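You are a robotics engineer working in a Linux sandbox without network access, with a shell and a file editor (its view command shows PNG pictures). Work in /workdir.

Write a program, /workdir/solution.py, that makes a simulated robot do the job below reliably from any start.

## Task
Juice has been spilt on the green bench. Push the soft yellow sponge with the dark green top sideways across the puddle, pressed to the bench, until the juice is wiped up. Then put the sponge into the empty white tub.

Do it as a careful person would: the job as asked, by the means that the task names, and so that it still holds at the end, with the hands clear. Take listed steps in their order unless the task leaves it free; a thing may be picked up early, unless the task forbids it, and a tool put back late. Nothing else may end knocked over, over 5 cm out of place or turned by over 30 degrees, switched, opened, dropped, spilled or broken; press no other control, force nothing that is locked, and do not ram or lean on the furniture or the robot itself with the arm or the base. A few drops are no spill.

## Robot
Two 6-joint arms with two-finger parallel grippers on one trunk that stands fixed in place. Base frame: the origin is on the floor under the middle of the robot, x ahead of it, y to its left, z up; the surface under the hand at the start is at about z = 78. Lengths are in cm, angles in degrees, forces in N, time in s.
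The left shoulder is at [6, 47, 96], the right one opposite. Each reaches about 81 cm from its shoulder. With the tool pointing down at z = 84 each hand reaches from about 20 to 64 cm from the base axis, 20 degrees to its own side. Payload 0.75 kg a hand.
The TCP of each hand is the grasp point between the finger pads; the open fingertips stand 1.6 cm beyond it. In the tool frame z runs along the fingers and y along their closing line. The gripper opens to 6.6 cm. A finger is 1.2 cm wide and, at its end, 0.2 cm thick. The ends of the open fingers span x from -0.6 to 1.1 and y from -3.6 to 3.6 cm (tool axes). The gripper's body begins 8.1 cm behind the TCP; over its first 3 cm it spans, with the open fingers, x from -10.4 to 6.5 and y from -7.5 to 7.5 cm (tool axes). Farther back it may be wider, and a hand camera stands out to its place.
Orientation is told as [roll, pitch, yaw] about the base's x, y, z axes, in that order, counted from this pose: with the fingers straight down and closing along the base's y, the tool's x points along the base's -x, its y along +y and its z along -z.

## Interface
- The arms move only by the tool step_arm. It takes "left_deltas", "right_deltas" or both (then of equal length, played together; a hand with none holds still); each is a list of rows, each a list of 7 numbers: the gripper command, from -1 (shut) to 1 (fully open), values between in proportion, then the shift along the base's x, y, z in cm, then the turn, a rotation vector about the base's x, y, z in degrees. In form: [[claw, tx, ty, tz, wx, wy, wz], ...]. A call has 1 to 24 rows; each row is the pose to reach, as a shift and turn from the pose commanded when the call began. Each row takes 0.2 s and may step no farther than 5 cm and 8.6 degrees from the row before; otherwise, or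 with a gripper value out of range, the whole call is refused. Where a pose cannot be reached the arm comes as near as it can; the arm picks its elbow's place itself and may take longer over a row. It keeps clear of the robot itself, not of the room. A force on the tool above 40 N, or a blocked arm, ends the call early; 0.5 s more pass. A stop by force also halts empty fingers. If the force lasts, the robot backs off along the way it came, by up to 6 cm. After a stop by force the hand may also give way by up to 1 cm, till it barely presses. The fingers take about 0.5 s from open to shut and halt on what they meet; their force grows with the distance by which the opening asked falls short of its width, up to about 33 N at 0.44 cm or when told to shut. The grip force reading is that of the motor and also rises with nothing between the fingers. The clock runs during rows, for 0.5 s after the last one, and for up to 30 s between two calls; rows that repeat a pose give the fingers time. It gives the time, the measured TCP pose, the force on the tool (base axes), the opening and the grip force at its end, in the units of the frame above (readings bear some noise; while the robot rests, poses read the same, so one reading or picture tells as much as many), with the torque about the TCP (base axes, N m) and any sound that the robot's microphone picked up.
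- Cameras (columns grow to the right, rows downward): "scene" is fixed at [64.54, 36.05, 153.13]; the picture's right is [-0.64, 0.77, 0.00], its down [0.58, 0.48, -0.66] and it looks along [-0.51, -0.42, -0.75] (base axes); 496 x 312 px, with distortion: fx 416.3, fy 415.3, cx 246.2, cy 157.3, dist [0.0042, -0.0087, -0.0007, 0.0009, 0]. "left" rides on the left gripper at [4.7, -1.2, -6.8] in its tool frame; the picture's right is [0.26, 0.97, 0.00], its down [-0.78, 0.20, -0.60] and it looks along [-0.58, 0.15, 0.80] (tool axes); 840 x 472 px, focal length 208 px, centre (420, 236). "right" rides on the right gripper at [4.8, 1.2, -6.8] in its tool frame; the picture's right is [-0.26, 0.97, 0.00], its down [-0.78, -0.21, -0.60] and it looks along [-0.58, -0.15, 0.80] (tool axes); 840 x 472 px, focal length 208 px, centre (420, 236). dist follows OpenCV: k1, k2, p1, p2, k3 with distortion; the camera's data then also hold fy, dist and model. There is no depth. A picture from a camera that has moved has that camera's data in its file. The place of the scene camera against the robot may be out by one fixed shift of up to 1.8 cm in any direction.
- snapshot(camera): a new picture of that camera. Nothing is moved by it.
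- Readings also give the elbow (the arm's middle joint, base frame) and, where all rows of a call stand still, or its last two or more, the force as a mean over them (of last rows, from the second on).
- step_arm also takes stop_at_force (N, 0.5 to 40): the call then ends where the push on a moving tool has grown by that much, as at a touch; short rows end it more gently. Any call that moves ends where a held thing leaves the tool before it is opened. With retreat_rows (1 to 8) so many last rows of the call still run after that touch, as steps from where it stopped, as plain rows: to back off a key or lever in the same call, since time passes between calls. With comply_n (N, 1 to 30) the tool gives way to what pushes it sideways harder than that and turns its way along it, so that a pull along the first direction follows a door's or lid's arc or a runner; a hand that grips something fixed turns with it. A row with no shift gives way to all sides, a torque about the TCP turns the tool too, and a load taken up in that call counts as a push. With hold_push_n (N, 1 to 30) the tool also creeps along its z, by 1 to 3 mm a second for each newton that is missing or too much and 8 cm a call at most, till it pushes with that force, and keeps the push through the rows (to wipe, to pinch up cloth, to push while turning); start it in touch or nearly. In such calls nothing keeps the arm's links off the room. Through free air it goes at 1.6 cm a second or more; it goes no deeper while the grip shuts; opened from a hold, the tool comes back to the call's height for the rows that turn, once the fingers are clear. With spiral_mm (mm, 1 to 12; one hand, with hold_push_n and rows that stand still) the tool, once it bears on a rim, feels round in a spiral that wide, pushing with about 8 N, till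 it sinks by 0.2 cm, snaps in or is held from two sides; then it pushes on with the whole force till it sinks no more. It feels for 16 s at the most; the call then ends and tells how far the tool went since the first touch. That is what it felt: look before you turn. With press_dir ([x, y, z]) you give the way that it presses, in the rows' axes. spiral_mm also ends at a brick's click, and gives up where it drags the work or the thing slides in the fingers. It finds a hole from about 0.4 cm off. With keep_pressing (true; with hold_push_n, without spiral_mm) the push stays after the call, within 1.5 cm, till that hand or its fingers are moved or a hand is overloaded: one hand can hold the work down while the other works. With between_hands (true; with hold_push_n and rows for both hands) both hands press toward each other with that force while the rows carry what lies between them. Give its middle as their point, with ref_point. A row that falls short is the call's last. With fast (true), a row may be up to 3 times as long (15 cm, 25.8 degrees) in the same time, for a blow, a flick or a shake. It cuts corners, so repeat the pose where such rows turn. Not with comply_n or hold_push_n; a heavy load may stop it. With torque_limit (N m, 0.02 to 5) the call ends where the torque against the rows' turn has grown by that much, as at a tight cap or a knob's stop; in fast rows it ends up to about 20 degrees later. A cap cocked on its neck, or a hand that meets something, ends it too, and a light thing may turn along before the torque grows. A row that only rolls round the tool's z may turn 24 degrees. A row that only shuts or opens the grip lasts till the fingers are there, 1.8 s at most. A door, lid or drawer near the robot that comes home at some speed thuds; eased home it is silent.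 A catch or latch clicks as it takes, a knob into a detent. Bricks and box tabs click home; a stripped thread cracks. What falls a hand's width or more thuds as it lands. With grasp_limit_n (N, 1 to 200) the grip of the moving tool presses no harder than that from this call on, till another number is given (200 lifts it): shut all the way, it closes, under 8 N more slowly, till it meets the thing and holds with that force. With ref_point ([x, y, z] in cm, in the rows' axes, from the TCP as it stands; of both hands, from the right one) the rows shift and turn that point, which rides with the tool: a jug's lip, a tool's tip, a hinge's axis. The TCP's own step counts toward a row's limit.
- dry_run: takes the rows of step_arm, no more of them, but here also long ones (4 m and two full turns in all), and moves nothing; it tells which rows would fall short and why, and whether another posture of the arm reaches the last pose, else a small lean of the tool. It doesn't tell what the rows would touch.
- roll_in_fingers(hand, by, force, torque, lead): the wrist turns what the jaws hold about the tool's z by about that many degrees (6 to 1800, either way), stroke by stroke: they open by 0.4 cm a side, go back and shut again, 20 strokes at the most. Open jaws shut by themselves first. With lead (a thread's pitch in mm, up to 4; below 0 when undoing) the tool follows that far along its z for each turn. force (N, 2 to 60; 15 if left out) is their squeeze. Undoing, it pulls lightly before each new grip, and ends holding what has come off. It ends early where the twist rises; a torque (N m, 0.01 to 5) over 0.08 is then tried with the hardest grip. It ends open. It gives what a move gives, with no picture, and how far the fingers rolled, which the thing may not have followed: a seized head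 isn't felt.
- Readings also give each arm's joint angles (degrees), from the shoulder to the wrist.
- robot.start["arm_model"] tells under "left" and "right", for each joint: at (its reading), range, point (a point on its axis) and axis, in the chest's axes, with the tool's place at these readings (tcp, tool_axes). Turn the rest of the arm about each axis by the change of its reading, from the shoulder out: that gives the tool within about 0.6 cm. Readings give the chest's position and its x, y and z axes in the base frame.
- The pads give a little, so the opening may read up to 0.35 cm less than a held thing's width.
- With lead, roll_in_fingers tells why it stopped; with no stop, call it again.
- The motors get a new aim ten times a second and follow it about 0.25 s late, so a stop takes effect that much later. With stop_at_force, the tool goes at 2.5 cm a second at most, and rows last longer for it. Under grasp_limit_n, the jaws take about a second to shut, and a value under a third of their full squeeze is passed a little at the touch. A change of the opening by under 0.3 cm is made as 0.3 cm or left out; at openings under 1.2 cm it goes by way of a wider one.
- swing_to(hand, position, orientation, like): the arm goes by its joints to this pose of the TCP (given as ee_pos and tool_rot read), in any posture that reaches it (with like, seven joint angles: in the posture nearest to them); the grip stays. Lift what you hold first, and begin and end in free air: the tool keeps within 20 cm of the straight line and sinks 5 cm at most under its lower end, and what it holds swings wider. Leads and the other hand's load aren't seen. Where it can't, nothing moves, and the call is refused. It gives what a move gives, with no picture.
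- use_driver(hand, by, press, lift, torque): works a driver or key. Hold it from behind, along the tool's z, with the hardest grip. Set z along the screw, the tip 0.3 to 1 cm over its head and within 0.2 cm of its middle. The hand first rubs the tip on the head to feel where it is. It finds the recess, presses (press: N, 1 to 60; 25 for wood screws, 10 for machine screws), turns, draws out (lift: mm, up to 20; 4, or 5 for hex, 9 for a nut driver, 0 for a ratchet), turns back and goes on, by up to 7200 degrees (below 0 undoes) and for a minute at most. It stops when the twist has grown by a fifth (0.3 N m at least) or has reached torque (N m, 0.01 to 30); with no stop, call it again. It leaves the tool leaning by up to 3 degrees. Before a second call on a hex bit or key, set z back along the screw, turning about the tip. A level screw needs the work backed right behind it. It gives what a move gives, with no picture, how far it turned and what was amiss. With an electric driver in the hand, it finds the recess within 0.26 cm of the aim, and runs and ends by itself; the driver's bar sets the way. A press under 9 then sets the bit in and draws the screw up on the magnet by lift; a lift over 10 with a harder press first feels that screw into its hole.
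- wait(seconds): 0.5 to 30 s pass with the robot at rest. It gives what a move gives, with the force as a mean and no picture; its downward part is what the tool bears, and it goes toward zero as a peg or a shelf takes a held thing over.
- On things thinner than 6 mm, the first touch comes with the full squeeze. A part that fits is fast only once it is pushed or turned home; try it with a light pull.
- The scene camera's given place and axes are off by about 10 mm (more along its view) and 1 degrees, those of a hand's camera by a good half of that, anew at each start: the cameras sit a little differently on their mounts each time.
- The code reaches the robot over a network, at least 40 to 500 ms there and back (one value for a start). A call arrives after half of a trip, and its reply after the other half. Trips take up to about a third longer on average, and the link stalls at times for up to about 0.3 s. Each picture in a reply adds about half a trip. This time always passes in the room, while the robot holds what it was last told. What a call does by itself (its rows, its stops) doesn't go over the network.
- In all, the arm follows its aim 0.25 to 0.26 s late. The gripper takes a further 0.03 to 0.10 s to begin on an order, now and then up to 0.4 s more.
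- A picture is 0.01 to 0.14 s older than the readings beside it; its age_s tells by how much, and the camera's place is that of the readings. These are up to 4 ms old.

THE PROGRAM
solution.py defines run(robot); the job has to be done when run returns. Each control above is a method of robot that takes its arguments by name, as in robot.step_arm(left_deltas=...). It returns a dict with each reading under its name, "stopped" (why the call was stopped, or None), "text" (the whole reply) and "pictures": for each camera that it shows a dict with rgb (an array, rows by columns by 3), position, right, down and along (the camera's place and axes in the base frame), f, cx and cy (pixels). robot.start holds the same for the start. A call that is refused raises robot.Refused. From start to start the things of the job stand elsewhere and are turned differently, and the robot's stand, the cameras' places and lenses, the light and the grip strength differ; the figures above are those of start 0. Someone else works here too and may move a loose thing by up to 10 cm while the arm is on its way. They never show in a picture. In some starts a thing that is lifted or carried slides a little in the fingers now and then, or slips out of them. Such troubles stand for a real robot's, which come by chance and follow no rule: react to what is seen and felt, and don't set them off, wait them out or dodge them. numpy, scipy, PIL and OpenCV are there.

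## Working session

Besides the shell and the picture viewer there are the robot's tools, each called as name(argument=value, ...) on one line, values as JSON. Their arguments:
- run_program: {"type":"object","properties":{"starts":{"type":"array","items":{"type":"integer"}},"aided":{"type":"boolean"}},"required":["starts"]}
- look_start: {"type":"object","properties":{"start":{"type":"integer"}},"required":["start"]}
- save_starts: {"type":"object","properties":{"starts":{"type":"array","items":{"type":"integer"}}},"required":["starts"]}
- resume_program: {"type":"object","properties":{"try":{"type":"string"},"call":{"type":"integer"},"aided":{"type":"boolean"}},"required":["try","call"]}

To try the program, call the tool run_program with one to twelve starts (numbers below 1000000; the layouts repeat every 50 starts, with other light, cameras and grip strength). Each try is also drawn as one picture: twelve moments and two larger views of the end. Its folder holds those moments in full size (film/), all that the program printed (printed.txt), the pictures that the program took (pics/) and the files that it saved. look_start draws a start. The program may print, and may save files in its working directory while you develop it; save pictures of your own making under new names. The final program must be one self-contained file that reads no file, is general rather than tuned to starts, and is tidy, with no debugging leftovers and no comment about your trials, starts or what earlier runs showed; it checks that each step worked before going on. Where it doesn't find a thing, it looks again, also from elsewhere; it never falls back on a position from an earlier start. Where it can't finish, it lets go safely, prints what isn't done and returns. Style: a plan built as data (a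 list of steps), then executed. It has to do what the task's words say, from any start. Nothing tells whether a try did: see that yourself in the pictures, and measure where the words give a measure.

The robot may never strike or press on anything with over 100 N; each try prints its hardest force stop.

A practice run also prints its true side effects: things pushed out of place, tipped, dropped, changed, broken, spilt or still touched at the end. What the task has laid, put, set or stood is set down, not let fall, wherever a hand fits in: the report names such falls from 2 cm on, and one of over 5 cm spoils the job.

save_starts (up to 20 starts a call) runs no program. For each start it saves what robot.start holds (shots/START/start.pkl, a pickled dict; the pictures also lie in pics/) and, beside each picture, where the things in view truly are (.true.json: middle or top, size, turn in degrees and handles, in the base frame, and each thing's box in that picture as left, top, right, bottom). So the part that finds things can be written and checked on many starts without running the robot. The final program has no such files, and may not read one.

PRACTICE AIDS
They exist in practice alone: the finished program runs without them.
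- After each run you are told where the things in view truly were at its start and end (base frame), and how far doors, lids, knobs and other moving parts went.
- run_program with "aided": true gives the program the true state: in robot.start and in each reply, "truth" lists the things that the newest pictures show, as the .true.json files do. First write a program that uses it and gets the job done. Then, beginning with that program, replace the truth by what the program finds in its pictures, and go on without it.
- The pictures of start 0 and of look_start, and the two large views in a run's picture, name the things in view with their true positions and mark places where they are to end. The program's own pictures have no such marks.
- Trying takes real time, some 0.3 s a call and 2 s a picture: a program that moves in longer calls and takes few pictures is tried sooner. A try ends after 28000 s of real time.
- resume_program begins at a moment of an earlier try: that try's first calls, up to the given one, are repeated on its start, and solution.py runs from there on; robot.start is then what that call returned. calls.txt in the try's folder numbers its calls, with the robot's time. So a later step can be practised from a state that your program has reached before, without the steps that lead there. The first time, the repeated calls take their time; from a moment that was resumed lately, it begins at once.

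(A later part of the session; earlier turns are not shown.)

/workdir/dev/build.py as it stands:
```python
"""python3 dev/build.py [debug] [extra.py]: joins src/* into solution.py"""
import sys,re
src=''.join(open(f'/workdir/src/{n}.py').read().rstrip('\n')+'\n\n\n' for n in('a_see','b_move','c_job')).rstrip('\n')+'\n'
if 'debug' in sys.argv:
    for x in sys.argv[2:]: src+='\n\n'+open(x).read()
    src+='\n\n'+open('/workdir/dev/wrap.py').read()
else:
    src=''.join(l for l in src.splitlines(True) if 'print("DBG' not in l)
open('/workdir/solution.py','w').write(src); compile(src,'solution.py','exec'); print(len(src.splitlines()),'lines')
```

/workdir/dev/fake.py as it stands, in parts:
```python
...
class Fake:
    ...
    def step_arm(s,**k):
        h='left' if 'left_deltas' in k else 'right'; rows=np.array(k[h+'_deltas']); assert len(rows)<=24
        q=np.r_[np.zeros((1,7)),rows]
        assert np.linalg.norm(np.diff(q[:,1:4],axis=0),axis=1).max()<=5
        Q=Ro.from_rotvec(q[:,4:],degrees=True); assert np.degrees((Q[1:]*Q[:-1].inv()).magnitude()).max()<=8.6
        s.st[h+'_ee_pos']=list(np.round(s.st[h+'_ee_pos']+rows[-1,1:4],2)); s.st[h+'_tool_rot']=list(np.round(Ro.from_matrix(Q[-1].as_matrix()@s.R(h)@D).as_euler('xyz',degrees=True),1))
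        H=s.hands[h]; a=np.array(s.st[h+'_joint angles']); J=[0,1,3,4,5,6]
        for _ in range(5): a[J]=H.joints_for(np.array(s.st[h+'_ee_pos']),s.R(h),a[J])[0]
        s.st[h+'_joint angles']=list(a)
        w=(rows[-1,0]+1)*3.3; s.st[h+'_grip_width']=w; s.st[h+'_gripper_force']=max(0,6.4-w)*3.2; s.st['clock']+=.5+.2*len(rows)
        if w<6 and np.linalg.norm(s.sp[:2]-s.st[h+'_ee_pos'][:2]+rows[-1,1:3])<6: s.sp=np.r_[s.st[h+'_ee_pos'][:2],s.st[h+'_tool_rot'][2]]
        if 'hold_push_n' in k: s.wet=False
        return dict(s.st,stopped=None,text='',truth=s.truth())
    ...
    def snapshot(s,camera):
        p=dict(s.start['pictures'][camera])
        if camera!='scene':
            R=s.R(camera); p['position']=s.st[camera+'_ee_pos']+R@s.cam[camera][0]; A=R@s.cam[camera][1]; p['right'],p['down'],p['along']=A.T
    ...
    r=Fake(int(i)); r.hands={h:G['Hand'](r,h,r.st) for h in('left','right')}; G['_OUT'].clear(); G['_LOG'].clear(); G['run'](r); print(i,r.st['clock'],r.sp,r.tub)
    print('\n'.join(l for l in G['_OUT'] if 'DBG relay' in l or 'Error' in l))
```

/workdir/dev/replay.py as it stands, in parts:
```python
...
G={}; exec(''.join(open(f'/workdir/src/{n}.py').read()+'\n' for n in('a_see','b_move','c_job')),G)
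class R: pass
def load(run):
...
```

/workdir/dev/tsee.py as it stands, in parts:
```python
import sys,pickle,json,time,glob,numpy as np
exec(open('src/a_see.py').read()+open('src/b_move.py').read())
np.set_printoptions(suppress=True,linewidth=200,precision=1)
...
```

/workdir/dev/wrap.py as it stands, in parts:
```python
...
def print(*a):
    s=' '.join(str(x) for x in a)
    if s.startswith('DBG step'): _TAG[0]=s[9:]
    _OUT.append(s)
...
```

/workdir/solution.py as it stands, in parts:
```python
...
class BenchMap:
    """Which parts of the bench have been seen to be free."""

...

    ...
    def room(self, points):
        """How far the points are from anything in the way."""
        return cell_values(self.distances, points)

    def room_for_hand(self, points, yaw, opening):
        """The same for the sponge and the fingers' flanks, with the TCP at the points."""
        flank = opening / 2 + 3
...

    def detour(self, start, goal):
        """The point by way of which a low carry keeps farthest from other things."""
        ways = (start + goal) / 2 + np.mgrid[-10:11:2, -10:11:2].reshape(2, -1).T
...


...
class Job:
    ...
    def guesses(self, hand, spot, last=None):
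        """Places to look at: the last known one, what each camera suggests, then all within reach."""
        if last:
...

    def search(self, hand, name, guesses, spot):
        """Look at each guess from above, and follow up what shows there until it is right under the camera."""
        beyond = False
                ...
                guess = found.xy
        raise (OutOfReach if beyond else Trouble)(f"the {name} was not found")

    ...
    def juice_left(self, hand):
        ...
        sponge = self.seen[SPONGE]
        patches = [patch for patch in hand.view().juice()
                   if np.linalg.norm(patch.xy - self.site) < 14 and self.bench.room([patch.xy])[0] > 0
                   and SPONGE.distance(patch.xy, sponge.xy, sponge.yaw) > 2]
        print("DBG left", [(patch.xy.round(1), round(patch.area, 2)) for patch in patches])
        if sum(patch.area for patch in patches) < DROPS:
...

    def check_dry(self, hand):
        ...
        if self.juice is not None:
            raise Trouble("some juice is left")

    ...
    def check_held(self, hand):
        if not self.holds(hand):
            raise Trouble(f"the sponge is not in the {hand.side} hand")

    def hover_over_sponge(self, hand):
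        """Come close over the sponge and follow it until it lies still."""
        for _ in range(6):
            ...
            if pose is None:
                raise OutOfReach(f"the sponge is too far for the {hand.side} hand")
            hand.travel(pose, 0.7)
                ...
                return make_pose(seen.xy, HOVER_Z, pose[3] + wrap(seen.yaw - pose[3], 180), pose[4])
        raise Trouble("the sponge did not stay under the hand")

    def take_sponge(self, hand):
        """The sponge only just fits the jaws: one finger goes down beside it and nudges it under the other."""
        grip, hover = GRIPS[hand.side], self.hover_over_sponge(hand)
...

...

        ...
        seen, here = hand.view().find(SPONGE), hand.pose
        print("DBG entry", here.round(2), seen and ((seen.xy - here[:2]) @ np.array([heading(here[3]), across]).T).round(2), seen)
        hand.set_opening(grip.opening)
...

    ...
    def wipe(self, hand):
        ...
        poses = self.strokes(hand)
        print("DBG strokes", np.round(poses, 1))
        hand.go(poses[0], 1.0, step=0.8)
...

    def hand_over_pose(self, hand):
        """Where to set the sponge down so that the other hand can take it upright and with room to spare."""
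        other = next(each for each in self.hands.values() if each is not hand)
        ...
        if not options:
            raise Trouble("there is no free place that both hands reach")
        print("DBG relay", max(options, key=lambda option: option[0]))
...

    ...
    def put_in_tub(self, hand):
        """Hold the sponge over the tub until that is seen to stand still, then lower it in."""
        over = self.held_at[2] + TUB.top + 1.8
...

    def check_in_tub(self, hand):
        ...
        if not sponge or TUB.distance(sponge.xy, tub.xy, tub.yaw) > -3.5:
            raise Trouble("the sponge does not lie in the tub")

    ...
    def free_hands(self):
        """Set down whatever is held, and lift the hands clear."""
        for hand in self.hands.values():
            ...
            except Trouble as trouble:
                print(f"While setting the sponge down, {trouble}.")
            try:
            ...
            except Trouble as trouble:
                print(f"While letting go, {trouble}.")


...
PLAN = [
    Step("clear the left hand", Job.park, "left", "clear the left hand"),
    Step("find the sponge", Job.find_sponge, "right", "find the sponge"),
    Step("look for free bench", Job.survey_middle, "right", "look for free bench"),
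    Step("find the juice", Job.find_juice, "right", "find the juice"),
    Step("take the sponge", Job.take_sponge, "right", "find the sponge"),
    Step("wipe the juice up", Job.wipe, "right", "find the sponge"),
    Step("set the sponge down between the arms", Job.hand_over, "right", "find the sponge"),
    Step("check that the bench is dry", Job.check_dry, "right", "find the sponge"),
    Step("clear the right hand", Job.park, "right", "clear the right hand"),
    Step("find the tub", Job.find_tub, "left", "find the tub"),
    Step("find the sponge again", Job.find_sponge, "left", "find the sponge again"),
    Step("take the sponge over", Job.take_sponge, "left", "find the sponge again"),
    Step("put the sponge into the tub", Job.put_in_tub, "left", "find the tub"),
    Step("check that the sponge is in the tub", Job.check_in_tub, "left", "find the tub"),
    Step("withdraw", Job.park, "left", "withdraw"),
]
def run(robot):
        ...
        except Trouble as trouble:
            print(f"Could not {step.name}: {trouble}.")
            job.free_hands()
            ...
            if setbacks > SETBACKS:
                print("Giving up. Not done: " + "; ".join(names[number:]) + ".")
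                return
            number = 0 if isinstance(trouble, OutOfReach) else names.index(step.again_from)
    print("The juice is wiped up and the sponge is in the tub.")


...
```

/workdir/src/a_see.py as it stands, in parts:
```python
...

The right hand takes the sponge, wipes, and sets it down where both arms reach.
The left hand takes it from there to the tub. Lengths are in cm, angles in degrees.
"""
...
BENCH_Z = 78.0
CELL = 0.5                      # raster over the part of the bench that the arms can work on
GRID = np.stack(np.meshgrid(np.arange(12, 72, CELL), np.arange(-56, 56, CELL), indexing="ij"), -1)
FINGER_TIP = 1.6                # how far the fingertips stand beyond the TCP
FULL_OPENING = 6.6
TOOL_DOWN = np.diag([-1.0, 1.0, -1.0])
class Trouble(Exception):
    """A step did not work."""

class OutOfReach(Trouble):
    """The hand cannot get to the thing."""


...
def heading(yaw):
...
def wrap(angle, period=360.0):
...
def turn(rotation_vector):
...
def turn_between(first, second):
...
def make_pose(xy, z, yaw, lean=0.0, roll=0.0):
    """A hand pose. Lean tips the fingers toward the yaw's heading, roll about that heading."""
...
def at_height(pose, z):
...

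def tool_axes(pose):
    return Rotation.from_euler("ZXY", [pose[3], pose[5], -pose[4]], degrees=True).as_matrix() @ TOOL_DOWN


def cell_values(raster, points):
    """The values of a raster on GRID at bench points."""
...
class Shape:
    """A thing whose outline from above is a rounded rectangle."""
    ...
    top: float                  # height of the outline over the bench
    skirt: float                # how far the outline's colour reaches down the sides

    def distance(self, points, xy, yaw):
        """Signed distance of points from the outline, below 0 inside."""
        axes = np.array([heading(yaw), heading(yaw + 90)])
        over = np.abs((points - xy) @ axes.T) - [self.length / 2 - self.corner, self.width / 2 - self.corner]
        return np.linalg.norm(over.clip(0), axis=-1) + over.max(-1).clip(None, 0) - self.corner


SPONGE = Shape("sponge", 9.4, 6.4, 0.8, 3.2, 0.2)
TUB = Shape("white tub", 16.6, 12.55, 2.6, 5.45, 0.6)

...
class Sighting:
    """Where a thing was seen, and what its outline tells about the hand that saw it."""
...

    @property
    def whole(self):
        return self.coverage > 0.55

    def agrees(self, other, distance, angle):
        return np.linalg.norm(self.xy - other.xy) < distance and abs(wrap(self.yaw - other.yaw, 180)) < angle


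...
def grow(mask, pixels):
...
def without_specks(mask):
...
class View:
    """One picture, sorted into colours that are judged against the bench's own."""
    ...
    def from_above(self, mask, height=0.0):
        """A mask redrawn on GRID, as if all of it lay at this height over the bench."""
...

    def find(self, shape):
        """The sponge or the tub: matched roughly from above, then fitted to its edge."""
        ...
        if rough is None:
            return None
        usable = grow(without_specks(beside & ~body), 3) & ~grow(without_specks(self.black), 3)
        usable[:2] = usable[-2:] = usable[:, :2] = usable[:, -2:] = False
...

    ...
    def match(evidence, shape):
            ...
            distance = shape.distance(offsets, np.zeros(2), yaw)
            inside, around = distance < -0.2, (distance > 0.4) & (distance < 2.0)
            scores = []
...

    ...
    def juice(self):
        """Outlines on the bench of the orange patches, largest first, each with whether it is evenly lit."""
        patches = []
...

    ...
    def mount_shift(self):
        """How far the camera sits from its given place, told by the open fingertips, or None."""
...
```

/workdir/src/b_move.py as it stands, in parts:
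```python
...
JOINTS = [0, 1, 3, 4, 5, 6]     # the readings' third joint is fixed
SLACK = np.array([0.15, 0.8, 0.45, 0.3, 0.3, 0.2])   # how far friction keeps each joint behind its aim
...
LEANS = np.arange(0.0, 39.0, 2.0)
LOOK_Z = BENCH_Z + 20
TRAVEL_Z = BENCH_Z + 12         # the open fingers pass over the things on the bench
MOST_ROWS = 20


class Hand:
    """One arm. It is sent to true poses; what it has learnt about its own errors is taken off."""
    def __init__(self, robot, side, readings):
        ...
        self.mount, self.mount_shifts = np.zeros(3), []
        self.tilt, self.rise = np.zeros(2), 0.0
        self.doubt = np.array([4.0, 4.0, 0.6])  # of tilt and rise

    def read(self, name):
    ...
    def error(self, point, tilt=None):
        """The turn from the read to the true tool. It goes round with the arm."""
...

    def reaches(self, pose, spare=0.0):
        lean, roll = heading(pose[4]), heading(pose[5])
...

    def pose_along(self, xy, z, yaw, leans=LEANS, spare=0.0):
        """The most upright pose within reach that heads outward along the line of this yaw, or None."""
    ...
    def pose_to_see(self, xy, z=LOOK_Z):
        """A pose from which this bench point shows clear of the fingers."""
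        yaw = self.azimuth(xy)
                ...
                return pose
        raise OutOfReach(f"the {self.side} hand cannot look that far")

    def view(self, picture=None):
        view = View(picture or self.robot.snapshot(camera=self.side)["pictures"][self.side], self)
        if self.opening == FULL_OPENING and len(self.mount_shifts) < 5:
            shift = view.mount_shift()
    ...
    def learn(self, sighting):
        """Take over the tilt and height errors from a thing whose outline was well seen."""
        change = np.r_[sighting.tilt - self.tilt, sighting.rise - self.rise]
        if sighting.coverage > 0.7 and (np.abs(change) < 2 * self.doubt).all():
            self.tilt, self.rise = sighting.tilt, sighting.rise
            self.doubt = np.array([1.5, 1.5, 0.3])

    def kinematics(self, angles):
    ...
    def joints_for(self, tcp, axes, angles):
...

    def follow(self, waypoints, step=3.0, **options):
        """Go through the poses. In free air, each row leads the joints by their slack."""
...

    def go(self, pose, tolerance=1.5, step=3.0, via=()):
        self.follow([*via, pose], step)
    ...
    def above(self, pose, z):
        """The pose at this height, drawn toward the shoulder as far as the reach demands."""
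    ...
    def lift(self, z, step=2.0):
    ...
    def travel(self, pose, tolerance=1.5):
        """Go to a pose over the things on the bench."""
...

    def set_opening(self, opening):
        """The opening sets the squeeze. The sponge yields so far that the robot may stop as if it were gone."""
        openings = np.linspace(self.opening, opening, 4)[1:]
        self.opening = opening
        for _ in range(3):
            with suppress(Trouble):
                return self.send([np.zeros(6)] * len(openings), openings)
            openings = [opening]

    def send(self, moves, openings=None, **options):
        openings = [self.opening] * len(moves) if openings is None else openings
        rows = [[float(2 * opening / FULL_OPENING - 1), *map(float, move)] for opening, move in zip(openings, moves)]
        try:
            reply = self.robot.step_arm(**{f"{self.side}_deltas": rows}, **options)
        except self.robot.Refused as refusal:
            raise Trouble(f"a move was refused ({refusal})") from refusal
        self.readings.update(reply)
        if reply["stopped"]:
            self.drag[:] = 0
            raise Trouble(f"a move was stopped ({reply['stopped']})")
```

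View /workdir/dev/m0.png

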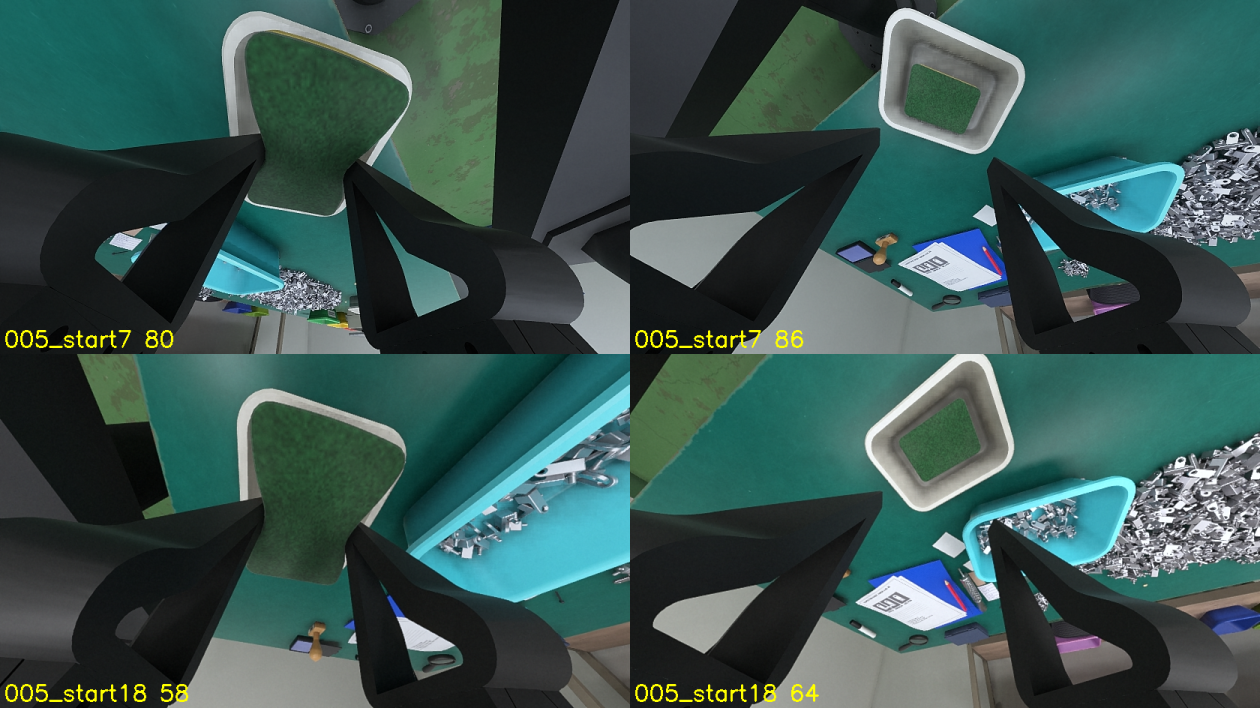

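```bash
cd /workdir && cat > /tmp/m.py <<'E'
import sys; sys.path.insert(0,'/workdir/dev')
from replay import *
for run in ('010_start1','010_start0','005_start7','005_start18','009_start13'):
    o=[]
    for tag,n,c,h,p,T in load(run):
        if h is None or h.opening!=6.6 or len(o)>11: continue
        s=G['View'](p,h).mount_shift(); o.append('%d%s:%s'%(n,c[0],'-' if s is None else '%.2f'%s[2]))
    print(run,' '.join(o))
import glob
o=[]
for i in range(20):
    r=R(); r.start=pickle.load(open(f'/workdir/shots/{i}/start.pkl','rb'))
    o.append(str(i)+':'+''.join('-' if G['View'](r.start['pictures'][s],G['Hand'](r,s,r.start)).mount_shift() is None else s[0] for s in('left','right')))
print(' '.join(o))
E
python3 /tmp/m.py
```

```text
010_start1 1l:0.70 3l:0.45 5l:0.65 34r:0.85 36r:- 38r:0.78 40r:0.84
010_start0 1l:0.43 3l:0.36 5l:0.34 34r:-0.67 36r:-0.66 38r:-0.71
005_start7 2r:-0.17 4r:-0.20 6r:-0.21 7r:-0.20 9r:-0.16 12r:-0.23 14r:-0.16 19r:1.50 39r:-0.15 41l:0.20 43l:0.15 45l:0.18
005_start18 2r:-0.65 4r:-0.77 6r:-0.64 7r:-0.63 9r:-0.66 12r:- 14r:- 19r:- 38r:-0.57 40l:0.30 42l:0.23 44l:0.28
009_start13 3l:-0.53 6l:-0.54 8l:-0.52 10l:-0.62 42l:- 79l:- 86l:-0.60 107l:-0.60 114l:-0.55 122l:-0.59 131l:-
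0:lr 1:lr 2:lr 3:lr 4:lr 5:lr 6:lr 7:lr 8:lr 9:lr 10:lr 11:lr 12:lr 13:lr 14:lr 15:lr 16:lr 17:lr 18:lr 19:lr
```

```bash
cd /workdir && cp -r src dev/src_v1 && python3 - <<'E'
import re
p='src/a_see.py'; s=open(p).read()
s=s.replace('''The right hand takes the sponge, wipes, and sets it down where both arms reach.
The left hand takes it from there to the tub. Lengths are in cm, angles in degrees.''','''The right hand takes the sponge, wipes, and sets it down. Once the bench is seen to be dry, the hand
that reaches the tub takes the sponge there. Lengths are in cm, angles in degrees.''')
s=s.replace('''class OutOfReach(Trouble):
    """The hand cannot get to the thing."""
''','''class OutOfReach(Trouble):
    """The hand cannot get to the sponge."""
''')
s=s.replace('''def tool_axes(pose):
    return Rotation.from_euler("ZXY", [pose[3], pose[5], -pose[4]], degrees=True).as_matrix() @ TOOL_DOWN
''','''def frame(yaw):
    """The directions along and across this heading."""
    return np.array([heading(yaw), heading(yaw + 90)])


def shifted(pose, along, across=0.0):
    return make_pose(pose[:2] + np.array([along, across]) @ frame(pose[3]), *pose[2:])


def tool_axes(pose):
    return Rotation.from_euler("ZXY", [pose[3], pose[5], -pose[4]], degrees=True).as_matrix() @ TOOL_DOWN


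def tip_pose(xy, height, yaw, lean, roll=0.0, finger=0):
    """The pose that puts a fingertip (-1 or 1), or the point between them (0), at this height over the bench."""
    pose = make_pose(xy, BENCH_Z + height, yaw, lean, roll)
    pose[:3] -= tool_axes(pose) @ [0, finger * FULL_OPENING / 2, FINGER_TIP]
    return pose
''')
s=s.replace('''        axes = np.array([heading(yaw), heading(yaw + 90)])
        over = np.abs((points - xy) @ axes.T) - [''','''        over = np.abs((points - xy) @ frame(yaw).T) - [''')
s=s.replace('''    skirt: float                # how far the outline's colour reaches down the sides
''','''    skirt: float                # how far the outline's colour reaches down the sides
    band: float                 # and how far inward
''')
s=s.replace('Shape("sponge", 9.4, 6.4, 0.8, 3.2, 0.2)','Shape("sponge", 9.4, 6.4, 0.8, 3.2, 0.2, 3.3)').replace('Shape("white tub", 16.6, 12.55, 2.6, 5.45, 0.6)','Shape("white tub", 16.6, 12.55, 2.6, 5.45, 0.6, 1.7)')
s=s.replace('inside, around = distance < -0.2, (distance > 0.4) & (distance < 2.0)','inside, around = (distance < -0.2) & (distance > -shape.band), (distance > 0.4) & (distance < 2.0)')
s=s.replace('''    def find(self, shape):''','''    def green_area(self, zone):
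        """The cm² of the sponge's top that show within a zone of GRID."""
        return self.from_above(self.green, SPONGE.top)[zone].sum() * CELL ** 2

    def find(self, shape):''')
s=s.replace('"""Outlines on the bench of the orange patches, largest first, each with whether it is evenly lit."""','"""The orange patches on the bench, largest first."""')
open(p,'w').write(s)

p='src/b_move.py'; s=open(p).read()
s=s.replace('''MOST_ROWS = 20
''','''MOST_ROWS = 20
FIRST_DOUBT, LATER_DOUBT = np.array([4.0, 4.0, 0.6]), np.array([1.5, 1.5, 0.3])   # of a hand's tilt and height
''')
s=s.replace('''        self.tilt, self.rise = np.zeros(2), 0.0
        self.doubt = np.array([4.0, 4.0, 0.6])  # of tilt and rise
''','''        self.tilt, self.rise, self.doubt = np.zeros(2), 0.0, FIRST_DOUBT
        self.view(robot.start["pictures"][side])
''')
s=s.replace('''    def reaches(self, pose, spare=0.0):''','''    @property
    def holds(self):
        return self.opening < FULL_OPENING and self.read("gripper_force") > 1.0

    def reaches(self, pose, spare=0.0):''')
s=s.replace('''"""A pose from which this bench point shows clear of the fingers."""''','''"""A pose from which this bench point shows clear of the fingers, or None."""''')
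s=s.replace('''        raise OutOfReach(f"the {self.side} hand cannot look that far")
''','''        return None
''')
s=s.replace('''        if self.opening == FULL_OPENING and len(self.mount_shifts) < 5:''','''        if self.opening == FULL_OPENING and view.tcp[2] > BENCH_Z + 6 and len(self.mount_shifts) < 7:''')
s=s.replace('''        if sighting.coverage > 0.7 and (np.abs(change) < 2 * self.doubt).all():
            self.tilt, self.rise = sighting.tilt, sighting.rise
            self.doubt = np.array([1.5, 1.5, 0.3])
''','''        if sighting.coverage < 0.7 or not self.mount_shifts:
            return
        if (np.abs(change) < 2 * self.doubt).all():
            self.tilt, self.rise, self.doubt = sighting.tilt, sighting.rise, LATER_DOUBT
        else:
            self.doubt = FIRST_DOUBT
''')
a=s.index('    def follow(self'); b=s.index('    def go(self')
s=s[:a]+'''    def aims(self, poses, in_air):
        """What to command for the poses. In free air, each aim leads the joints by their slack."""
        angles, aims = np.array(self.read("joint angles"))[JOINTS], []
        for pose in poses:
            tcp, axes = pose[:3] - [0, 0, self.rise], self.error(pose).T @ tool_axes(pose)
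            reached, jacobian = self.joints_for(tcp, axes, angles)
            if aims and in_air:
                self.drag += (np.sign(reached - angles) - self.drag) * np.minimum(1, np.abs(reached - angles) / 0.3)
            angles, lead = reached, jacobian @ (SLACK * self.drag)
            aim = tcp + lead[:3], turn(lead[3:]) @ axes
            if aims:
                shift, swing = aim[0] - aims[-1][0], turn_between(aims[-1][1], aim[1])
                if np.linalg.norm(shift) > 4.9 or np.linalg.norm(swing) > 8.5:
                    aims.append((aim[0] - shift / 2, turn(-swing / 2) @ aim[1]))
            aims.append(aim)
        return aims

    def follow(self, waypoints, step=3.0, **options):
        """Go through the poses, by rows of at most this step."""
        for _ in range(5):
            poses = [self.pose]
            for goal in waypoints:
                change = goal - poses[-1]
                rows = max(np.linalg.norm(change[:3]) / step, np.linalg.norm(change[3:]) / min(7, 4 * step))
                poses += list(np.linspace(poses[-1], goal, max(1, int(np.ceil(rows))) + 1)[1:])
            aims = self.aims(poses, in_air=not options)
            batches = (aims[first:first + 1 + MOST_ROWS] for first in range(0, len(aims) - 1, MOST_ROWS))
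            if all(self.send([np.r_[tcp - start[0], turn_between(start[1], axes)] for tcp, axes in rest], **options)
                   for start, *rest in batches):
                return
            if not self.holds:
                raise Trouble(f"the sponge slipped out of the {self.side} hand")
            passed = np.linalg.norm((np.array(poses) - self.pose) * [1, 1, 1, 0.2, 0.2, 0.2], axis=1).argmin()
            waypoints = poses[passed + 1:] or poses[-1:]
        raise Trouble(f"the sponge keeps sliding in the {self.side} hand")

'''+s[b:]
a=s.index('    def set_opening(self')
s=s[:a]+'''    def set_opening(self, opening):
        """On the soft sponge, the opening sets the squeeze."""
        openings = np.linspace(self.opening, opening, 4)[1:]
        self.opening = opening
        for _ in range(3):
            if self.send([np.zeros(6)] * len(openings), openings):
                return
            openings = [opening] * 2

    def send(self, moves, openings=None, **options):
        """Run the rows. False if they ended because the sponge gave in the fingers, which it may do without leaving."""
        openings = [self.opening] * len(moves) if openings is None else openings
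        rows = [[float(2 * opening / FULL_OPENING - 1), *map(float, move)] for opening, move in zip(openings, moves)]
        try:
            reply = self.robot.step_arm(**{f"{self.side}_deltas": rows}, **options)
        except self.robot.Refused as refusal:
            raise Trouble(f"a move was refused ({refusal})") from refusal
        self.readings.update(reply)
        if reply["stopped"]:
            self.drag[:] = 0
            if "held thing" not in reply["stopped"]:
                raise Trouble(f"a move was stopped ({reply['stopped']})")
        return not reply["stopped"]
'''
open(p,'w').write(s)
E
cat > src/c_job.py <<'E'
# ---------------------------------------------------------------- the bench

class BenchMap:
    """Which parts of the bench have been seen to be free."""

    def __init__(self):
        self.bare, self.spill, self.tub = np.zeros((3, *GRID.shape[:2]), bool)
        self.distances = np.zeros(self.bare.shape)

    def add_view(self, view):
        camera, _ = view.camera()
        near = np.linalg.norm(GRID - camera[:2], axis=-1) < min(24, 1.4 * (camera[2] - BENCH_Z))
        veiled = grow(view.robot | view.green | view.yellow, 4)
        self.bare |= near & (view.from_above(view.bench) > 0.5)
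        self.bare &= ~without_specks(near & (view.from_above(~view.bench & ~veiled) > 0.5))
        self.measure()

    def add_thing(self, shape, seen):
        """The sponge stands on free bench. The tub is drawn in, since its walls mirror the bench's colour."""
        distance = shape.distance(GRID, seen.xy, seen.yaw)
        if shape is SPONGE:
            self.bare |= distance < 1.5
        else:
            self.tub = distance < 0.5
        self.measure()

    def add_spill(self, outline):
        cells = np.int32(np.round((outline - GRID[0, 0]) / CELL))[:, ::-1]
        self.spill |= grow(cv2.fillConvexPoly(np.zeros(self.spill.shape, np.uint8), cv2.convexHull(cells), 1), 3)
        self.measure()

    def measure(self):
        taken = without_specks(~(self.bare | self.spill)) | self.tub
        self.distances = CELL * (distance_transform_edt(~taken) - distance_transform_edt(taken))

    def room(self, points):
        """How far the points are from anything in the way."""
        return cell_values(self.distances, points)

    def room_for_hand(self, points, yaw, opening):
        """The same for the sponge and the fingers' flanks, with the TCP at the points."""
        flank = opening / 2 + 2.7
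        corners = [(along, across) for along in (-4.3, -2, 2, 4.3) for across in (-3, 0, 3)] + [(0, -flank), (0, flank)]
        return self.room(np.asarray(points)[..., None, :] + np.array(corners) @ frame(yaw)).min(-1)

    def free_stretch(self, line, yaw, opening):
        """The ends of the part of a line of points on which the held sponge meets nothing."""
        room = self.room_for_hand(line, yaw, opening)
        best = np.argmax(np.minimum(room, 1.0) - 0.01 * np.linalg.norm(line - line.mean(0), axis=1))
        stops = np.r_[-1, np.flatnonzero(room < min(0.7, room[best] - 0.5)), len(line)]
        return line[[stops[stops < best].max() + 1, stops[stops > best].min() - 1]]

    def detour(self, start, goal):
        """The point by way of which a low carry keeps farthest from other things."""
        ways = (start + goal) / 2 + np.mgrid[-10:11:2, -10:11:2].reshape(2, -1).T
        paths = np.concatenate([np.linspace(start, ways, 12), np.linspace(ways, goal, 12)])
        steps = np.linalg.norm(np.diff(paths, axis=0), axis=-1)
        return ways[(steps * (1 + (7.5 - self.room(paths[1:])).clip(0) ** 2)).sum(0).argmin()]


# ---------------------------------------------------------------- the job

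HOVER_Z = BENCH_Z + SPONGE.top + FINGER_TIP + 2.2
GRIP_DEPTH = 2.1                # of the fingertips under the sponge's top
GRIP_OPENING = 3.8
GRIP_SETBACK = 0.9              # from the sponge's middle toward the end by which the fingers leave it
# One finger's way in: its gap to the sponge's side, its depth, and the roll that keeps the other finger high.
ENTRY = [(0.8, -1.2, 20), (0.8, 0.3, 18), (0.5, 0.9, 16), (-0.1, 0.9, 14), (-0.4, 0.9, 10), (-1.0, 0.9, 0)]
CARRY_LIFT = 3.0
TIPS_IN_TUB = 2.2               # the least height at which the fingers can open inside the tub's rim
PRESS = dict(hold_push_n=5.0, press_dir=[0, 0, -1])
RUN_OUT = 4.8                   # of a stroke beyond the juice
DROPS = 0.6                     # cm² of juice that count as wiped up


class Job:
    def __init__(self, robot):
        self.robot = robot
        readings = dict(robot.start)
        self.hands = {side: Hand(robot, side, readings) for side in ("left", "right")}
        self.roles = dict(self.hands)
        self.middle = np.array([self.hands["left"].shoulder[0] + 30, 0.0])
        self.bench = BenchMap()
        self.seen = {}          # the latest sighting of each shape
        self.site = None        # where the puddle lay
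        self.juice = None       # outline points of what is still to be wiped
        self.held_at = None     # the hand's pose when it took the sponge off the bench
        self.stowed = False     # whether the sponge was last seen in the tub

    def has_juice(self):
        return self.juice is not None

    def sponge_is_out(self):
        return not self.stowed

    # looking

    def look(self, hand):
        """The map is drawn by the wiping hand alone, so that it shares that hand's errors."""
        view = hand.view()
        if hand.side == "right":
            self.bench.add_view(view)
        return view

    def sight(self, hand, shape):
        view = self.look(hand)
        seen = view.find(shape)
        print("DBG sight", shape.name, seen)
        if seen and np.linalg.norm(seen.xy - view.tcp[:2]) < 8:
            hand.learn(seen)
        return seen

    def note(self, shape, seen):
        self.seen[shape] = seen
        self.bench.add_thing(shape, seen)

    def guesses(self, hand, spot, last=None):
        """Places to look at: the last known one, what each camera suggests, then all within reach."""
        if last:
            yield last.xy
        for camera in (hand.side, "scene", *(side for side in self.hands if side != hand.side)):
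            found = spot(View(self.robot.snapshot(camera=camera)["pictures"][camera], self.hands.get(camera)))
            if found:
                yield found.xy
        for radius, azimuth in ((42, 45), (56, 55), (56, 35), (40, 20), (64, 48)):
            yield hand.shoulder[:2] + radius * heading(-np.sign(hand.shoulder[1]) * azimuth)

    def search(self, hand, name, guesses, spot):
        """Look at each guess from above, and follow up what shows there until it is right under the camera."""
        for guess in guesses:
            for _ in range(3):
                pose = hand.pose_to_see(guess)
                if pose is None:
                    break
                hand.travel(pose)
                found = spot()
                if not found:
                    break
                if np.linalg.norm(found.xy - guess) < 3 and found.whole:
                    return found
                guess = found.xy
        raise Trouble(f"the {name} was not found")

    def locate(self, hand, shape):
        guesses = self.guesses(hand, lambda view: view.find(shape), self.seen.get(shape))
        self.note(shape, self.search(hand, shape.name, guesses, lambda: self.sight(hand, shape)))

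    def find_sponge(self, hand):
        self.locate(hand, SPONGE)

    def find_tub(self, hand):
        self.locate(hand, TUB)

    def watch_tub(self):
        """See from where the hands are whether the tub has been moved."""
        for hand in self.hands.values():
            seen = hand.view().find(TUB)
            print("DBG watch", hand.side, seen)
            if seen and seen.whole:
                if not seen.agrees(self.seen[TUB], 1.5, 8):
                    self.note(TUB, seen)
                return

    def look_into_tub(self, hand):
        self.find_tub(hand)
        tub = self.seen[TUB]
        area = hand.view().green_area(TUB.distance(GRID, tub.xy, tub.yaw) < -0.5)
        print("DBG in tub", area)
        self.stowed = area > 0.5 * SPONGE.length * SPONGE.width

    def check_stowed(self, hand):
        self.look_into_tub(hand)
        if not self.stowed:
            raise Trouble("the sponge does not lie in the tub")

    def survey_middle(self, hand):
        hand.travel(hand.pose_to_see(self.middle))
        self.look(hand)

    def find_juice(self, hand):
        puddle = self.search(hand, "puddle", self.guesses(hand, View.puddle), lambda: self.look(hand).puddle())
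        self.site, self.juice = puddle.xy, puddle.outline
        self.bench.add_spill(puddle.outline)
        print("DBG puddle", puddle.xy, puddle.area)

    def check_dry(self, hand):
        hand.travel(hand.pose_to_see(self.site))
        sponge = self.seen[SPONGE]
        patches = [patch for patch in self.look(hand).juice() if cell_values(self.bench.spill, [patch.xy])[0]
                   or patch.smooth and np.linalg.norm(patch.xy - self.site) < 14 and self.bench.room([patch.xy])[0] > -1]
        patches = [patch for patch in patches if SPONGE.distance(patch.xy, sponge.xy, sponge.yaw) > 2]
        print("DBG left", [(patch.xy.round(1), round(patch.area, 2)) for patch in patches])
        if sum(patch.area for patch in patches) > DROPS:
            self.juice = np.concatenate([patch.outline for patch in patches])
            self.bench.add_spill(self.juice)
            raise Trouble("some juice is left")

    # taking and leaving the sponge

    def check_held(self, hand):
        if not hand.holds:
            raise Trouble(f"the sponge is not in the {hand.side} hand")

    def hover_over_sponge(self, hand):
        """Come close over the sponge and follow it until it lies still."""
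        for _ in range(7):
            before, rise = self.seen[SPONGE], hand.rise
            poses = (hand.pose_along(before.xy, HOVER_Z, before.yaw, spare=spare) for spare in (2.5, 0.0))
            pose = next((pose for pose in poses if pose is not None), None)
            if pose is None:
                raise OutOfReach(f"the sponge is too far for the {hand.side} hand")
            hand.travel(pose, 0.7)
            seen = self.sight(hand, SPONGE)
            if not seen:
                break
            self.note(SPONGE, seen)
            if seen.whole and seen.agrees(before, 0.5, 4) and abs(seen.rise - rise) < 0.3:
                return make_pose(seen.xy, HOVER_Z, pose[3] + wrap(seen.yaw - pose[3], 180), pose[4])
        raise Trouble("the sponge did not stay under the hand")

    def take_sponge(self, hand):
        """The sponge only just fits the jaws: one finger goes down beside it and nudges it under the other."""
        hover = shifted(self.hover_over_sponge(hand), -GRIP_SETBACK)

        def finger_at(side, gap, depth, roll):
            beside = shifted(hover, 0, side * (FULL_OPENING / 2 + gap))
            return tip_pose(beside[:2], SPONGE.top - depth, hover[3], hover[4], -side * roll, side)

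        def merit(side):
            pose = finger_at(side, *ENTRY[0])
            room = min(3.0, self.bench.room([shifted(hover, 0, 7 * side)[:2]])[0])
            return room + 9 * hand.reaches(pose) - 0.5 * side * np.sin(np.radians(hand.azimuth(pose) - pose[3]))

        side = max((-1, 1), key=merit)
        hand.go(finger_at(side, *ENTRY[0]), 0.6)
        for stage in ENTRY[1:]:
            hand.follow([finger_at(side, *stage)], step=0.4)
        if not self.straddles_sponge(hand):
            hand.follow([finger_at(side, *stage) for stage in ENTRY[-2:0:-1]], step=0.5)
            raise Trouble("the fingers did not get round the sponge")
        hand.go(finger_at(side, ENTRY[-1][0], GRIP_DEPTH, 0), 0.4, step=0.5)
        self.held_at = hand.pose
        print("DBG held_at", self.held_at, hand.tilt, hand.rise)
        hand.set_opening(GRIP_OPENING)
        self.check_held(hand)
        hand.lift(self.held_at[2] + CARRY_LIFT)
        self.check_held(hand)

    def straddles_sponge(self, hand):
        """Whether the sponge lies flat and midway between the open fingers."""
        seen, here = hand.view().find(SPONGE), hand.pose
        print("DBG entry", seen and (frame(here[3]) @ (seen.xy - here[:2]), seen.coverage, seen.rise - hand.rise, wrap(seen.yaw - here[3], 180)))
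        return bool(seen and seen.coverage > 0.6 and abs(seen.rise - hand.rise) < 0.75
                    and abs((seen.xy - here[:2]) @ heading(here[3] + 90)) < 0.65)

    def let_go(self, hand):
        """The sponge clings to fingers that rise beside it, so they first leave it lengthwise."""
        hand.set_opening(FULL_OPENING)
        start = hand.pose
        if start[2] < HOVER_Z - 1.5:
            for slide in (-5.5, 6.0, -6.5):
                hand.follow([shifted(start, slide)], step=0.6)
                between = (np.abs((GRID - hand.pose[:2]) @ frame(start[3]).T) < [0.75, 2.0]).all(-1)
                print("DBG between", hand.view().green_area(between))
                if hand.view().green_area(between) < 1.5:
                    break
                start[5] = 0
        hand.lift(max(start[2], HOVER_Z + 1), step=0.8)

    def carry_low(self, hand, pose):
        """Take the sponge over a pose on the bench, by a way on which it could not fall far."""
        z = max(self.held_at[2] + CARRY_LIFT, hand.pose[2] - 0.5)
        start, goal = hand.above(hand.pose, z), hand.above(pose, z)
        way = (start + goal) / 2
        way[:2] = self.bench.detour(start[:2], goal[:2])
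        hand.go(goal, 1.0, step=2.0, via=[start, way])
        self.check_held(hand)

    def set_down(self, hand, pose):
        self.carry_low(hand, pose)
        hand.go(at_height(pose, self.held_at[2] + 0.1), 0.6, step=0.8)
        self.note(SPONGE, Sighting(shifted(pose, GRIP_SETBACK)[:2], pose[3], 0.0, hand.tilt, hand.rise))
        self.let_go(hand)

    def hand_over(self, hand, taker):
        """Set the sponge down beside the puddle's place, where the taker can get it upright and with room to spare."""
        self.watch_tub()
        spots = GRID[::2, ::2].reshape(-1, 2)
        spots = spots[(self.bench.room(spots) > 2.5) & (np.linalg.norm(spots - self.middle, axis=1) < 20)]
        options = []
        for yaw in range(0, 180, 15):
            for xy, room in zip(spots, self.bench.room_for_hand(spots, yaw, FULL_OPENING)):
                mine = hand.pose_along(xy, HOVER_Z, yaw, self.held_at[4] + LEANS[:5:2]) if room > -0.5 else None
                theirs = None if mine is None else taker.pose_along(xy, HOVER_Z, yaw, LEANS[:15:2], spare=2.5)
                if theirs is not None:
                    awkward = 0.06 * theirs[4] + 0.005 * abs(theirs[3] - taker.azimuth(xy)) + 0.1 * mine[4]
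                    hiding = max(0, 12 - np.linalg.norm(xy - self.site))
                    options.append((min(room, 3.0) - awkward - 0.3 * hiding, mine))
        if not options:
            raise Trouble("there is no free place that both hands reach")
        print("DBG relay", max(options, key=lambda option: option[0]))
        self.set_down(hand, max(options, key=lambda option: option[0])[1])

    # wiping

    def lanes(self, yaw):
        """Lines of points across the juice: through its middle, then from its far edge to its near one."""
        spread = self.juice @ frame(yaw).T
        low, high = spread.min(0), spread.max(0)
        reach = max(1.0, (high[0] - low[0]) / 2 - 1.8)
        offsets = np.r_[0, np.linspace(reach, -reach, 1 + int(np.ceil(reach / 2.5)))]
        across = np.arange(low[1] - RUN_OUT, high[1] + RUN_OUT, CELL)
        lanes = (low[0] + high[0]) / 2 + offsets - GRIP_SETBACK
        return [np.c_[np.full(len(across), lane), across] @ frame(yaw) for lane in lanes]

    def wipe(self, hand):
        """Press the sponge on the bench beside the juice and push it across, to and fro."""
        yaw, z = hand.azimuth(self.juice.mean(0)), self.held_at[2]
        lanes = self.lanes(yaw)
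        lean = next((lean for lean in LEANS if all(hand.reaches(make_pose(point, z, yaw, lean))
                                                   for lane in lanes for point in lane[[0, -1]])), LEANS[-1])
        self.watch_tub()
        ends = self.bench.free_stretch(lanes[0], yaw, hand.opening)
        run_up = np.linalg.norm(ends - lanes[0].mean(0), axis=1)
        start = make_pose(ends[int(run_up[1] > run_up[0] + 1)], z, yaw, lean)
        self.carry_low(hand, start)
        self.look(hand)
        hand.go(start, 1.0, step=0.8)
        hand.send([np.zeros(6)] * 6, **PRESS)
        for lane in lanes:
            self.watch_tub()
            here = hand.pose
            ends = sorted(self.bench.free_stretch(lane, yaw, hand.opening), key=lambda end: np.linalg.norm(end - here[:2]))
            print("DBG stroke", np.array(ends).ravel(), yaw, lean)
            hand.follow([make_pose(end, here[2], yaw, lean) for end in ends], step=1.0, **PRESS)
            self.check_held(hand)
        self.juice = None
        hand.lift(z + CARRY_LIFT)

    # putting away

    def share_out(self):
        """The right hand takes the sponge to the tub if it easily can, otherwise the left one."""
        self.watch_tub()
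        tub = self.seen[TUB]
        easy = self.hands["right"].pose_along(tub.xy, TRAVEL_Z, tub.yaw, LEANS[:4], spare=2.5) is not None
        self.roles["stowing"], self.roles["idle"] = (self.hands[side] for side in ("left", "right")[::-1 if easy else 1])

    def over_tub(self, hand):
        """The pose in which the fingers are to open in the tub."""
        tub = self.seen[TUB]
        pose = hand.pose_along(tub.xy, TRAVEL_Z, tub.yaw, LEANS[LEANS > self.held_at[4] - 5])
        if pose is None:
            raise Trouble(f"the tub is too far for the {hand.side} hand")
        return tip_pose(tub.xy, TIPS_IN_TUB, pose[3], pose[4])

    def put_in_tub(self, hand):
        """Hold the sponge over the tub until that is seen to stand still, then lower it in."""
        clear = self.held_at[2] + TUB.top + 2.0
        hand.lift(clear)
        asides = [0.0, 0.0, 6.0, -6.0]
        for _ in range(9):
            hand.go(shifted(at_height(self.over_tub(hand), clear), 0, asides[0]), 1.0, step=2.0)
            self.check_held(hand)
            before, seen = self.seen[TUB], hand.view().find(TUB)
            print("DBG tub", asides[0], seen)
            if not seen:
                asides.append(asides.pop(0))
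                continue
            self.note(TUB, seen)
            if seen.agrees(before, 0.8, 6):
                break
        else:
            raise Trouble("the tub was not seen to stand still")
        pose = self.over_tub(hand)
        hand.go(at_height(pose, clear - 1), 0.5, step=1.0)
        hand.go(pose, 0.4, step=0.8)
        self.note(SPONGE, Sighting(pose[:2], pose[3], 0.0, hand.tilt, hand.rise))
        self.let_go(hand)

    def park(self, hand):
        yaw = -45 * np.sign(hand.shoulder[1])
        hand.travel(make_pose(hand.shoulder[:2] + 34 * heading(yaw), LOOK_Z + 2, yaw), 2.5)

    def free_hands(self):
        """Set down whatever is held, and lift the hands clear."""
        for hand in self.hands.values():
            try:
                if hand.holds and not self.bench.room([hand.pose[:2]])[0] < 0 > hand.pose[2] - HOVER_Z:
                    self.set_down(hand, self.held_at)
            except Trouble as trouble:
                print(f"While setting the sponge down, {trouble}.")
            try:
                if hand.opening < FULL_OPENING or hand.pose[2] < HOVER_Z - 1.5:
                    self.let_go(hand)
            except Trouble as trouble:
                print(f"While letting go, {trouble}.")


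# ---------------------------------------------------------------- the plan

@dataclass(frozen=True)
class Step:
    name: str
    action: object
    hands: tuple                # sides or roles
    again_from: str = None      # the step to go back to if this one fails, if not itself
    needed: object = None       # a test of whether there is anything to do


RETAKE, RESTOW = "find the sponge", "choose the hand for the tub"
PLAN = [
    Step("clear the right hand", Job.park, ("right",)),
    Step("find the tub", Job.find_tub, ("left",)),
    Step("clear the left hand", Job.park, ("left",)),
    Step("look for free bench", Job.survey_middle, ("right",)),
    Step("find the juice", Job.find_juice, ("right",)),
    Step(RETAKE, Job.find_sponge, ("right",), RETAKE, Job.has_juice),
    Step("take the sponge", Job.take_sponge, ("right",), RETAKE, Job.has_juice),
    Step("wipe the juice up", Job.wipe, ("right",), RETAKE, Job.has_juice),
    Step("see which hand is to take over", Job.share_out, (), RETAKE),
    Step("set the sponge down", Job.hand_over, ("right", "stowing"), "check that the bench is dry"),
    Step("check that the bench is dry", Job.check_dry, ("right",), RETAKE),
    Step(RESTOW, Job.share_out, ()),
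    Step("clear the other hand", Job.park, ("idle",), RESTOW),
    Step("look into the tub", Job.look_into_tub, ("stowing",), RESTOW),
    Step("find the sponge again", Job.find_sponge, ("stowing",), RESTOW, Job.sponge_is_out),
    Step("take the sponge up", Job.take_sponge, ("stowing",), RESTOW, Job.sponge_is_out),
    Step("put the sponge into the tub", Job.put_in_tub, ("stowing",), RESTOW, Job.sponge_is_out),
    Step("check that the sponge is in the tub", Job.check_stowed, ("stowing",), RESTOW),
    Step("withdraw", Job.park, ("stowing",)),
]
SETBACKS = 10


def fetch_plan(side, again_from):
    """The other hand brings the sponge within reach of the hand on this side."""
    other = "left" if side == "right" else "right"
    return [
        Step("make way", Job.park, (side,), again_from),
        Step("find the sponge with the other hand", Job.find_sponge, (other,), again_from),
        Step("take the sponge with the other hand", Job.take_sponge, (other,), again_from),
        Step("bring the sponge within reach", Job.hand_over, (other, side), again_from),
        Step("make way again", Job.park, (other,), again_from),
    ]


def run(robot):
    job, steps, setbacks = Job(robot), list(PLAN), 0
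    while steps:
        step = steps[0]
        hands = [job.roles[role] for role in step.hands]
        try:
            if not step.needed or step.needed(job):
                print("DBG step", step.name)
                step.action(job, *hands)
            steps.pop(0)
        except Trouble as trouble:
            print(f"Could not {step.name}: {trouble}.")
            job.free_hands()
            setbacks += 1
            if setbacks > SETBACKS:
                print("Giving up. Not done: " + "; ".join(each.name for each in steps) + ".")
                return
            again_from = step.again_from or step.name
            steps = PLAN[[each.name for each in PLAN].index(again_from):]
            if isinstance(trouble, OutOfReach):
                steps = fetch_plan(hands[0].side, again_from) + steps
    print("The juice is wiped up and the sponge is in the tub.")
E
sed -i '/^from contextlib import suppress/d' src/a_see.py; python3 dev/build.py debug
```

```text
1033 lines
```

```bash
cd /workdir && cat > dev/ed.py <<'E'
def edit(p,*pairs):
    s=open(p).read()
    for a,b in pairs:
        if isinstance(a,tuple):
            i=s.index(a[0]); j=s.index(a[1],i); s=s[:i]+b+s[j:]
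        else:
            assert s.count(a)==1,(s.count(a),a); s=s.replace(a,b)
    open(p,'w').write(s)
E
python3 - <<'E'
import sys; sys.path.insert(0,'dev'); from ed import edit
edit('src/a_see.py',(('    def green_area(','    def find(self'),'''    def area(self, mask, height, zone):
        """The cm² of a mask that lie, at this height, within a zone of GRID."""
        return self.from_above(mask, height)[zone].sum() * CELL ** 2

'''))
edit('src/c_job.py',
(('    def has_juice(','    def sponge_is_out'),''),
('''        self.juice = None       # outline points of what is still to be wiped''','''        self.juice = None       # outline points of the juice as last seen'''),
(('        tub = self.seen[TUB]\n        area = hand.view()','    def check_stowed'),'''        tub, view = self.seen[TUB], hand.view()
        distance = TUB.distance(GRID, tub.xy, tub.yaw)
        inside = view.area(view.green | view.yellow, TUB.top, distance < -1.0)
        on_rim = view.area(view.green | view.yellow, TUB.top, np.abs(distance + 0.5) < 0.3)
        print("DBG in tub", inside, on_rim)
        self.stowed = inside > 18 and on_rim < 2

'''),
(('        patches = [patch for patch in self.look(hand).juice()','        print("DBG left"'),'''        patches = [patch for patch in hand.view().juice()
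                   if np.linalg.norm(patch.xy - self.site) < 14 and self.bench.room([patch.xy])[0] > -0.5
                   and SPONGE.distance(patch.xy, sponge.xy, sponge.yaw) > 2]
'''),
('ENTRY[-2:0:-1]','ENTRY[-2:1:-1]'),
(('    def let_go(','    def set_down('),'''    def is_past_sponge(self, hand):
        view, here = hand.view(), hand.pose
        between = (np.abs((GRID - here[:2]) @ frame(here[3]).T) < [0.75, 2.0]).all(-1)
        print("DBG between", view.area(view.green, SPONGE.top, between))
        return view.area(view.green, SPONGE.top, between) < 1.5

    def let_go(self, hand):
        """The sponge clings to fingers that rise beside it, so they first leave it lengthwise."""
        hand.set_opening(FULL_OPENING)
        start = hand.pose
        if start[2] < HOVER_Z - 1.5:
            low = make_pose(start[:2], min(start[2], BENCH_Z + TIPS_IN_TUB + FINGER_TIP), *start[3:5])
            for path in ([shifted(start, -5.5)], [shifted(low, -5.5), shifted(low, 6)], [shifted(low, -6.5)]):
                hand.follow(path, step=0.6)
                if self.is_past_sponge(hand):
                    break
        hand.lift(max(start[2], HOVER_Z + 1), step=0.8)

    def carry_low(self, hand, pose):
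        """Take the sponge over a pose on the bench, by a way on which it could not fall far."""
        here, tub = hand.pose, self.seen[TUB]
        at_tub = TUB.distance(here[:2], tub.xy, tub.yaw) < 0 or here[2] > self.held_at[2] + TUB.top
        start, goal = (hand.above(end, self.held_at[2] + (TUB_LIFT if at_tub else CARRY_LIFT)) for end in (here, pose))
        way = (start + goal) / 2
        way[:2] = self.bench.detour(start[:2], goal[:2])
        hand.go(goal, 1.0, step=2.0, via=[start, way])
        self.check_held(hand)

'''),
('CARRY_LIFT = 3.0\n','CARRY_LIFT, TUB_LIFT = 3.0, TUB.top + 2.0\n'),
('self.held_at[2] + TUB.top + 2.0','self.held_at[2] + TUB_LIFT'),
('''        self.watch_tub()
        spots =''','''        spots ='''),
('''        self.juice = None
        hand.lift(z''','''        hand.lift(z'''),
('if hand.holds and not self.bench.room([hand.pose[:2]])[0] < 0 > hand.pose[2] - HOVER_Z:','if hand.holds:'),
('("right",), RETAKE, Job.has_juice),\n    Step("take the sponge", Job.take_sponge, ("right",), RETAKE, Job.has_juice),\n    Step("wipe the juice up", Job.wipe, ("right",), RETAKE, Job.has_juice),','("right",)),\n    Step("take the sponge", Job.take_sponge, ("right",), RETAKE),\n    Step("wipe the juice up", Job.wipe, ("right",), RETAKE),'),
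('("right", "stowing"), "check that the bench is dry")','("right", "stowing"), RETAKE)'),
)
edit('dev/fake.py',("if 'DBG relay' in l or 'Error' in l","if 'Error' in l"),
("p=dict(s.start['pictures'][camera])","p=dict(s.start['pictures'][camera])"),
("if w<6 and np.linalg.norm(s.sp[:2]-s.st[h+'_ee_pos'][:2]+rows[-1,1:3])<6: s.sp=np.r_[s.st[h+'_ee_pos'][:2],s.st[h+'_tool_rot'][2]]",
"""y=np.radians(s.st[h+'_tool_rot'][2]); ax=np.array([np.cos(y),np.sin(y)]); ac=np.array([-ax[1],ax[0]]); d=s.st[h+'_ee_pos'][:2]-s.sp[:2]
        if w<6 and np.linalg.norm(d-rows[-1,1:3])<6: s.sp=np.r_[s.st[h+'_ee_pos'][:2]+.9*ax,s.st[h+'_tool_rot'][2]]
        elif s.st[h+'_ee_pos'][2]<82.5 and np.linalg.norm(d)<3: s.sp[:2]+=(d@ac)*ac"""))
E
python3 dev/build.py debug && time python3 dev/fake.py 0 13 2>&1 | cut -c1-200 | tail -30
```

```text
1035 lines
Could not take the sponge: the fingers did not get round the sponge.
Could not take the sponge: the fingers did not get round the sponge.
Could not take the sponge: the fingers did not get round the sponge.
Could not take the sponge: the fingers did not get round the sponge.
Could not take the sponge: the fingers did not get round the sponge.
Could not take the sponge: the fingers did not get round the sponge.
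Could not take the sponge: the fingers did not get round the sponge.
Could not take the sponge: the fingers did not get round the sponge.
Could not take the sponge: the fingers did not get round the sponge.
Could not take the sponge: the fingers did not get round the sponge.
Could not take the sponge: the fingers did not get round the sponge.
Giving up. Not done: take the sponge; wipe the juice up; see which hand is to take over; set the sponge down; check that the bench is dry; choose the hand for the tub; clear the other hand; look into 
0 230.49999999999997 [ 36.5  -14.4  -77.05] [35.2 17.9 39. ]

The juice is wiped up and the sponge is in the tub.
13 86.80000000000001 [ 34.86  19.31 -69.  ] [ 34.3  19.5 -69. ]

real	0m32.915s
user	0m29.075s
sys	0m3.952s
```

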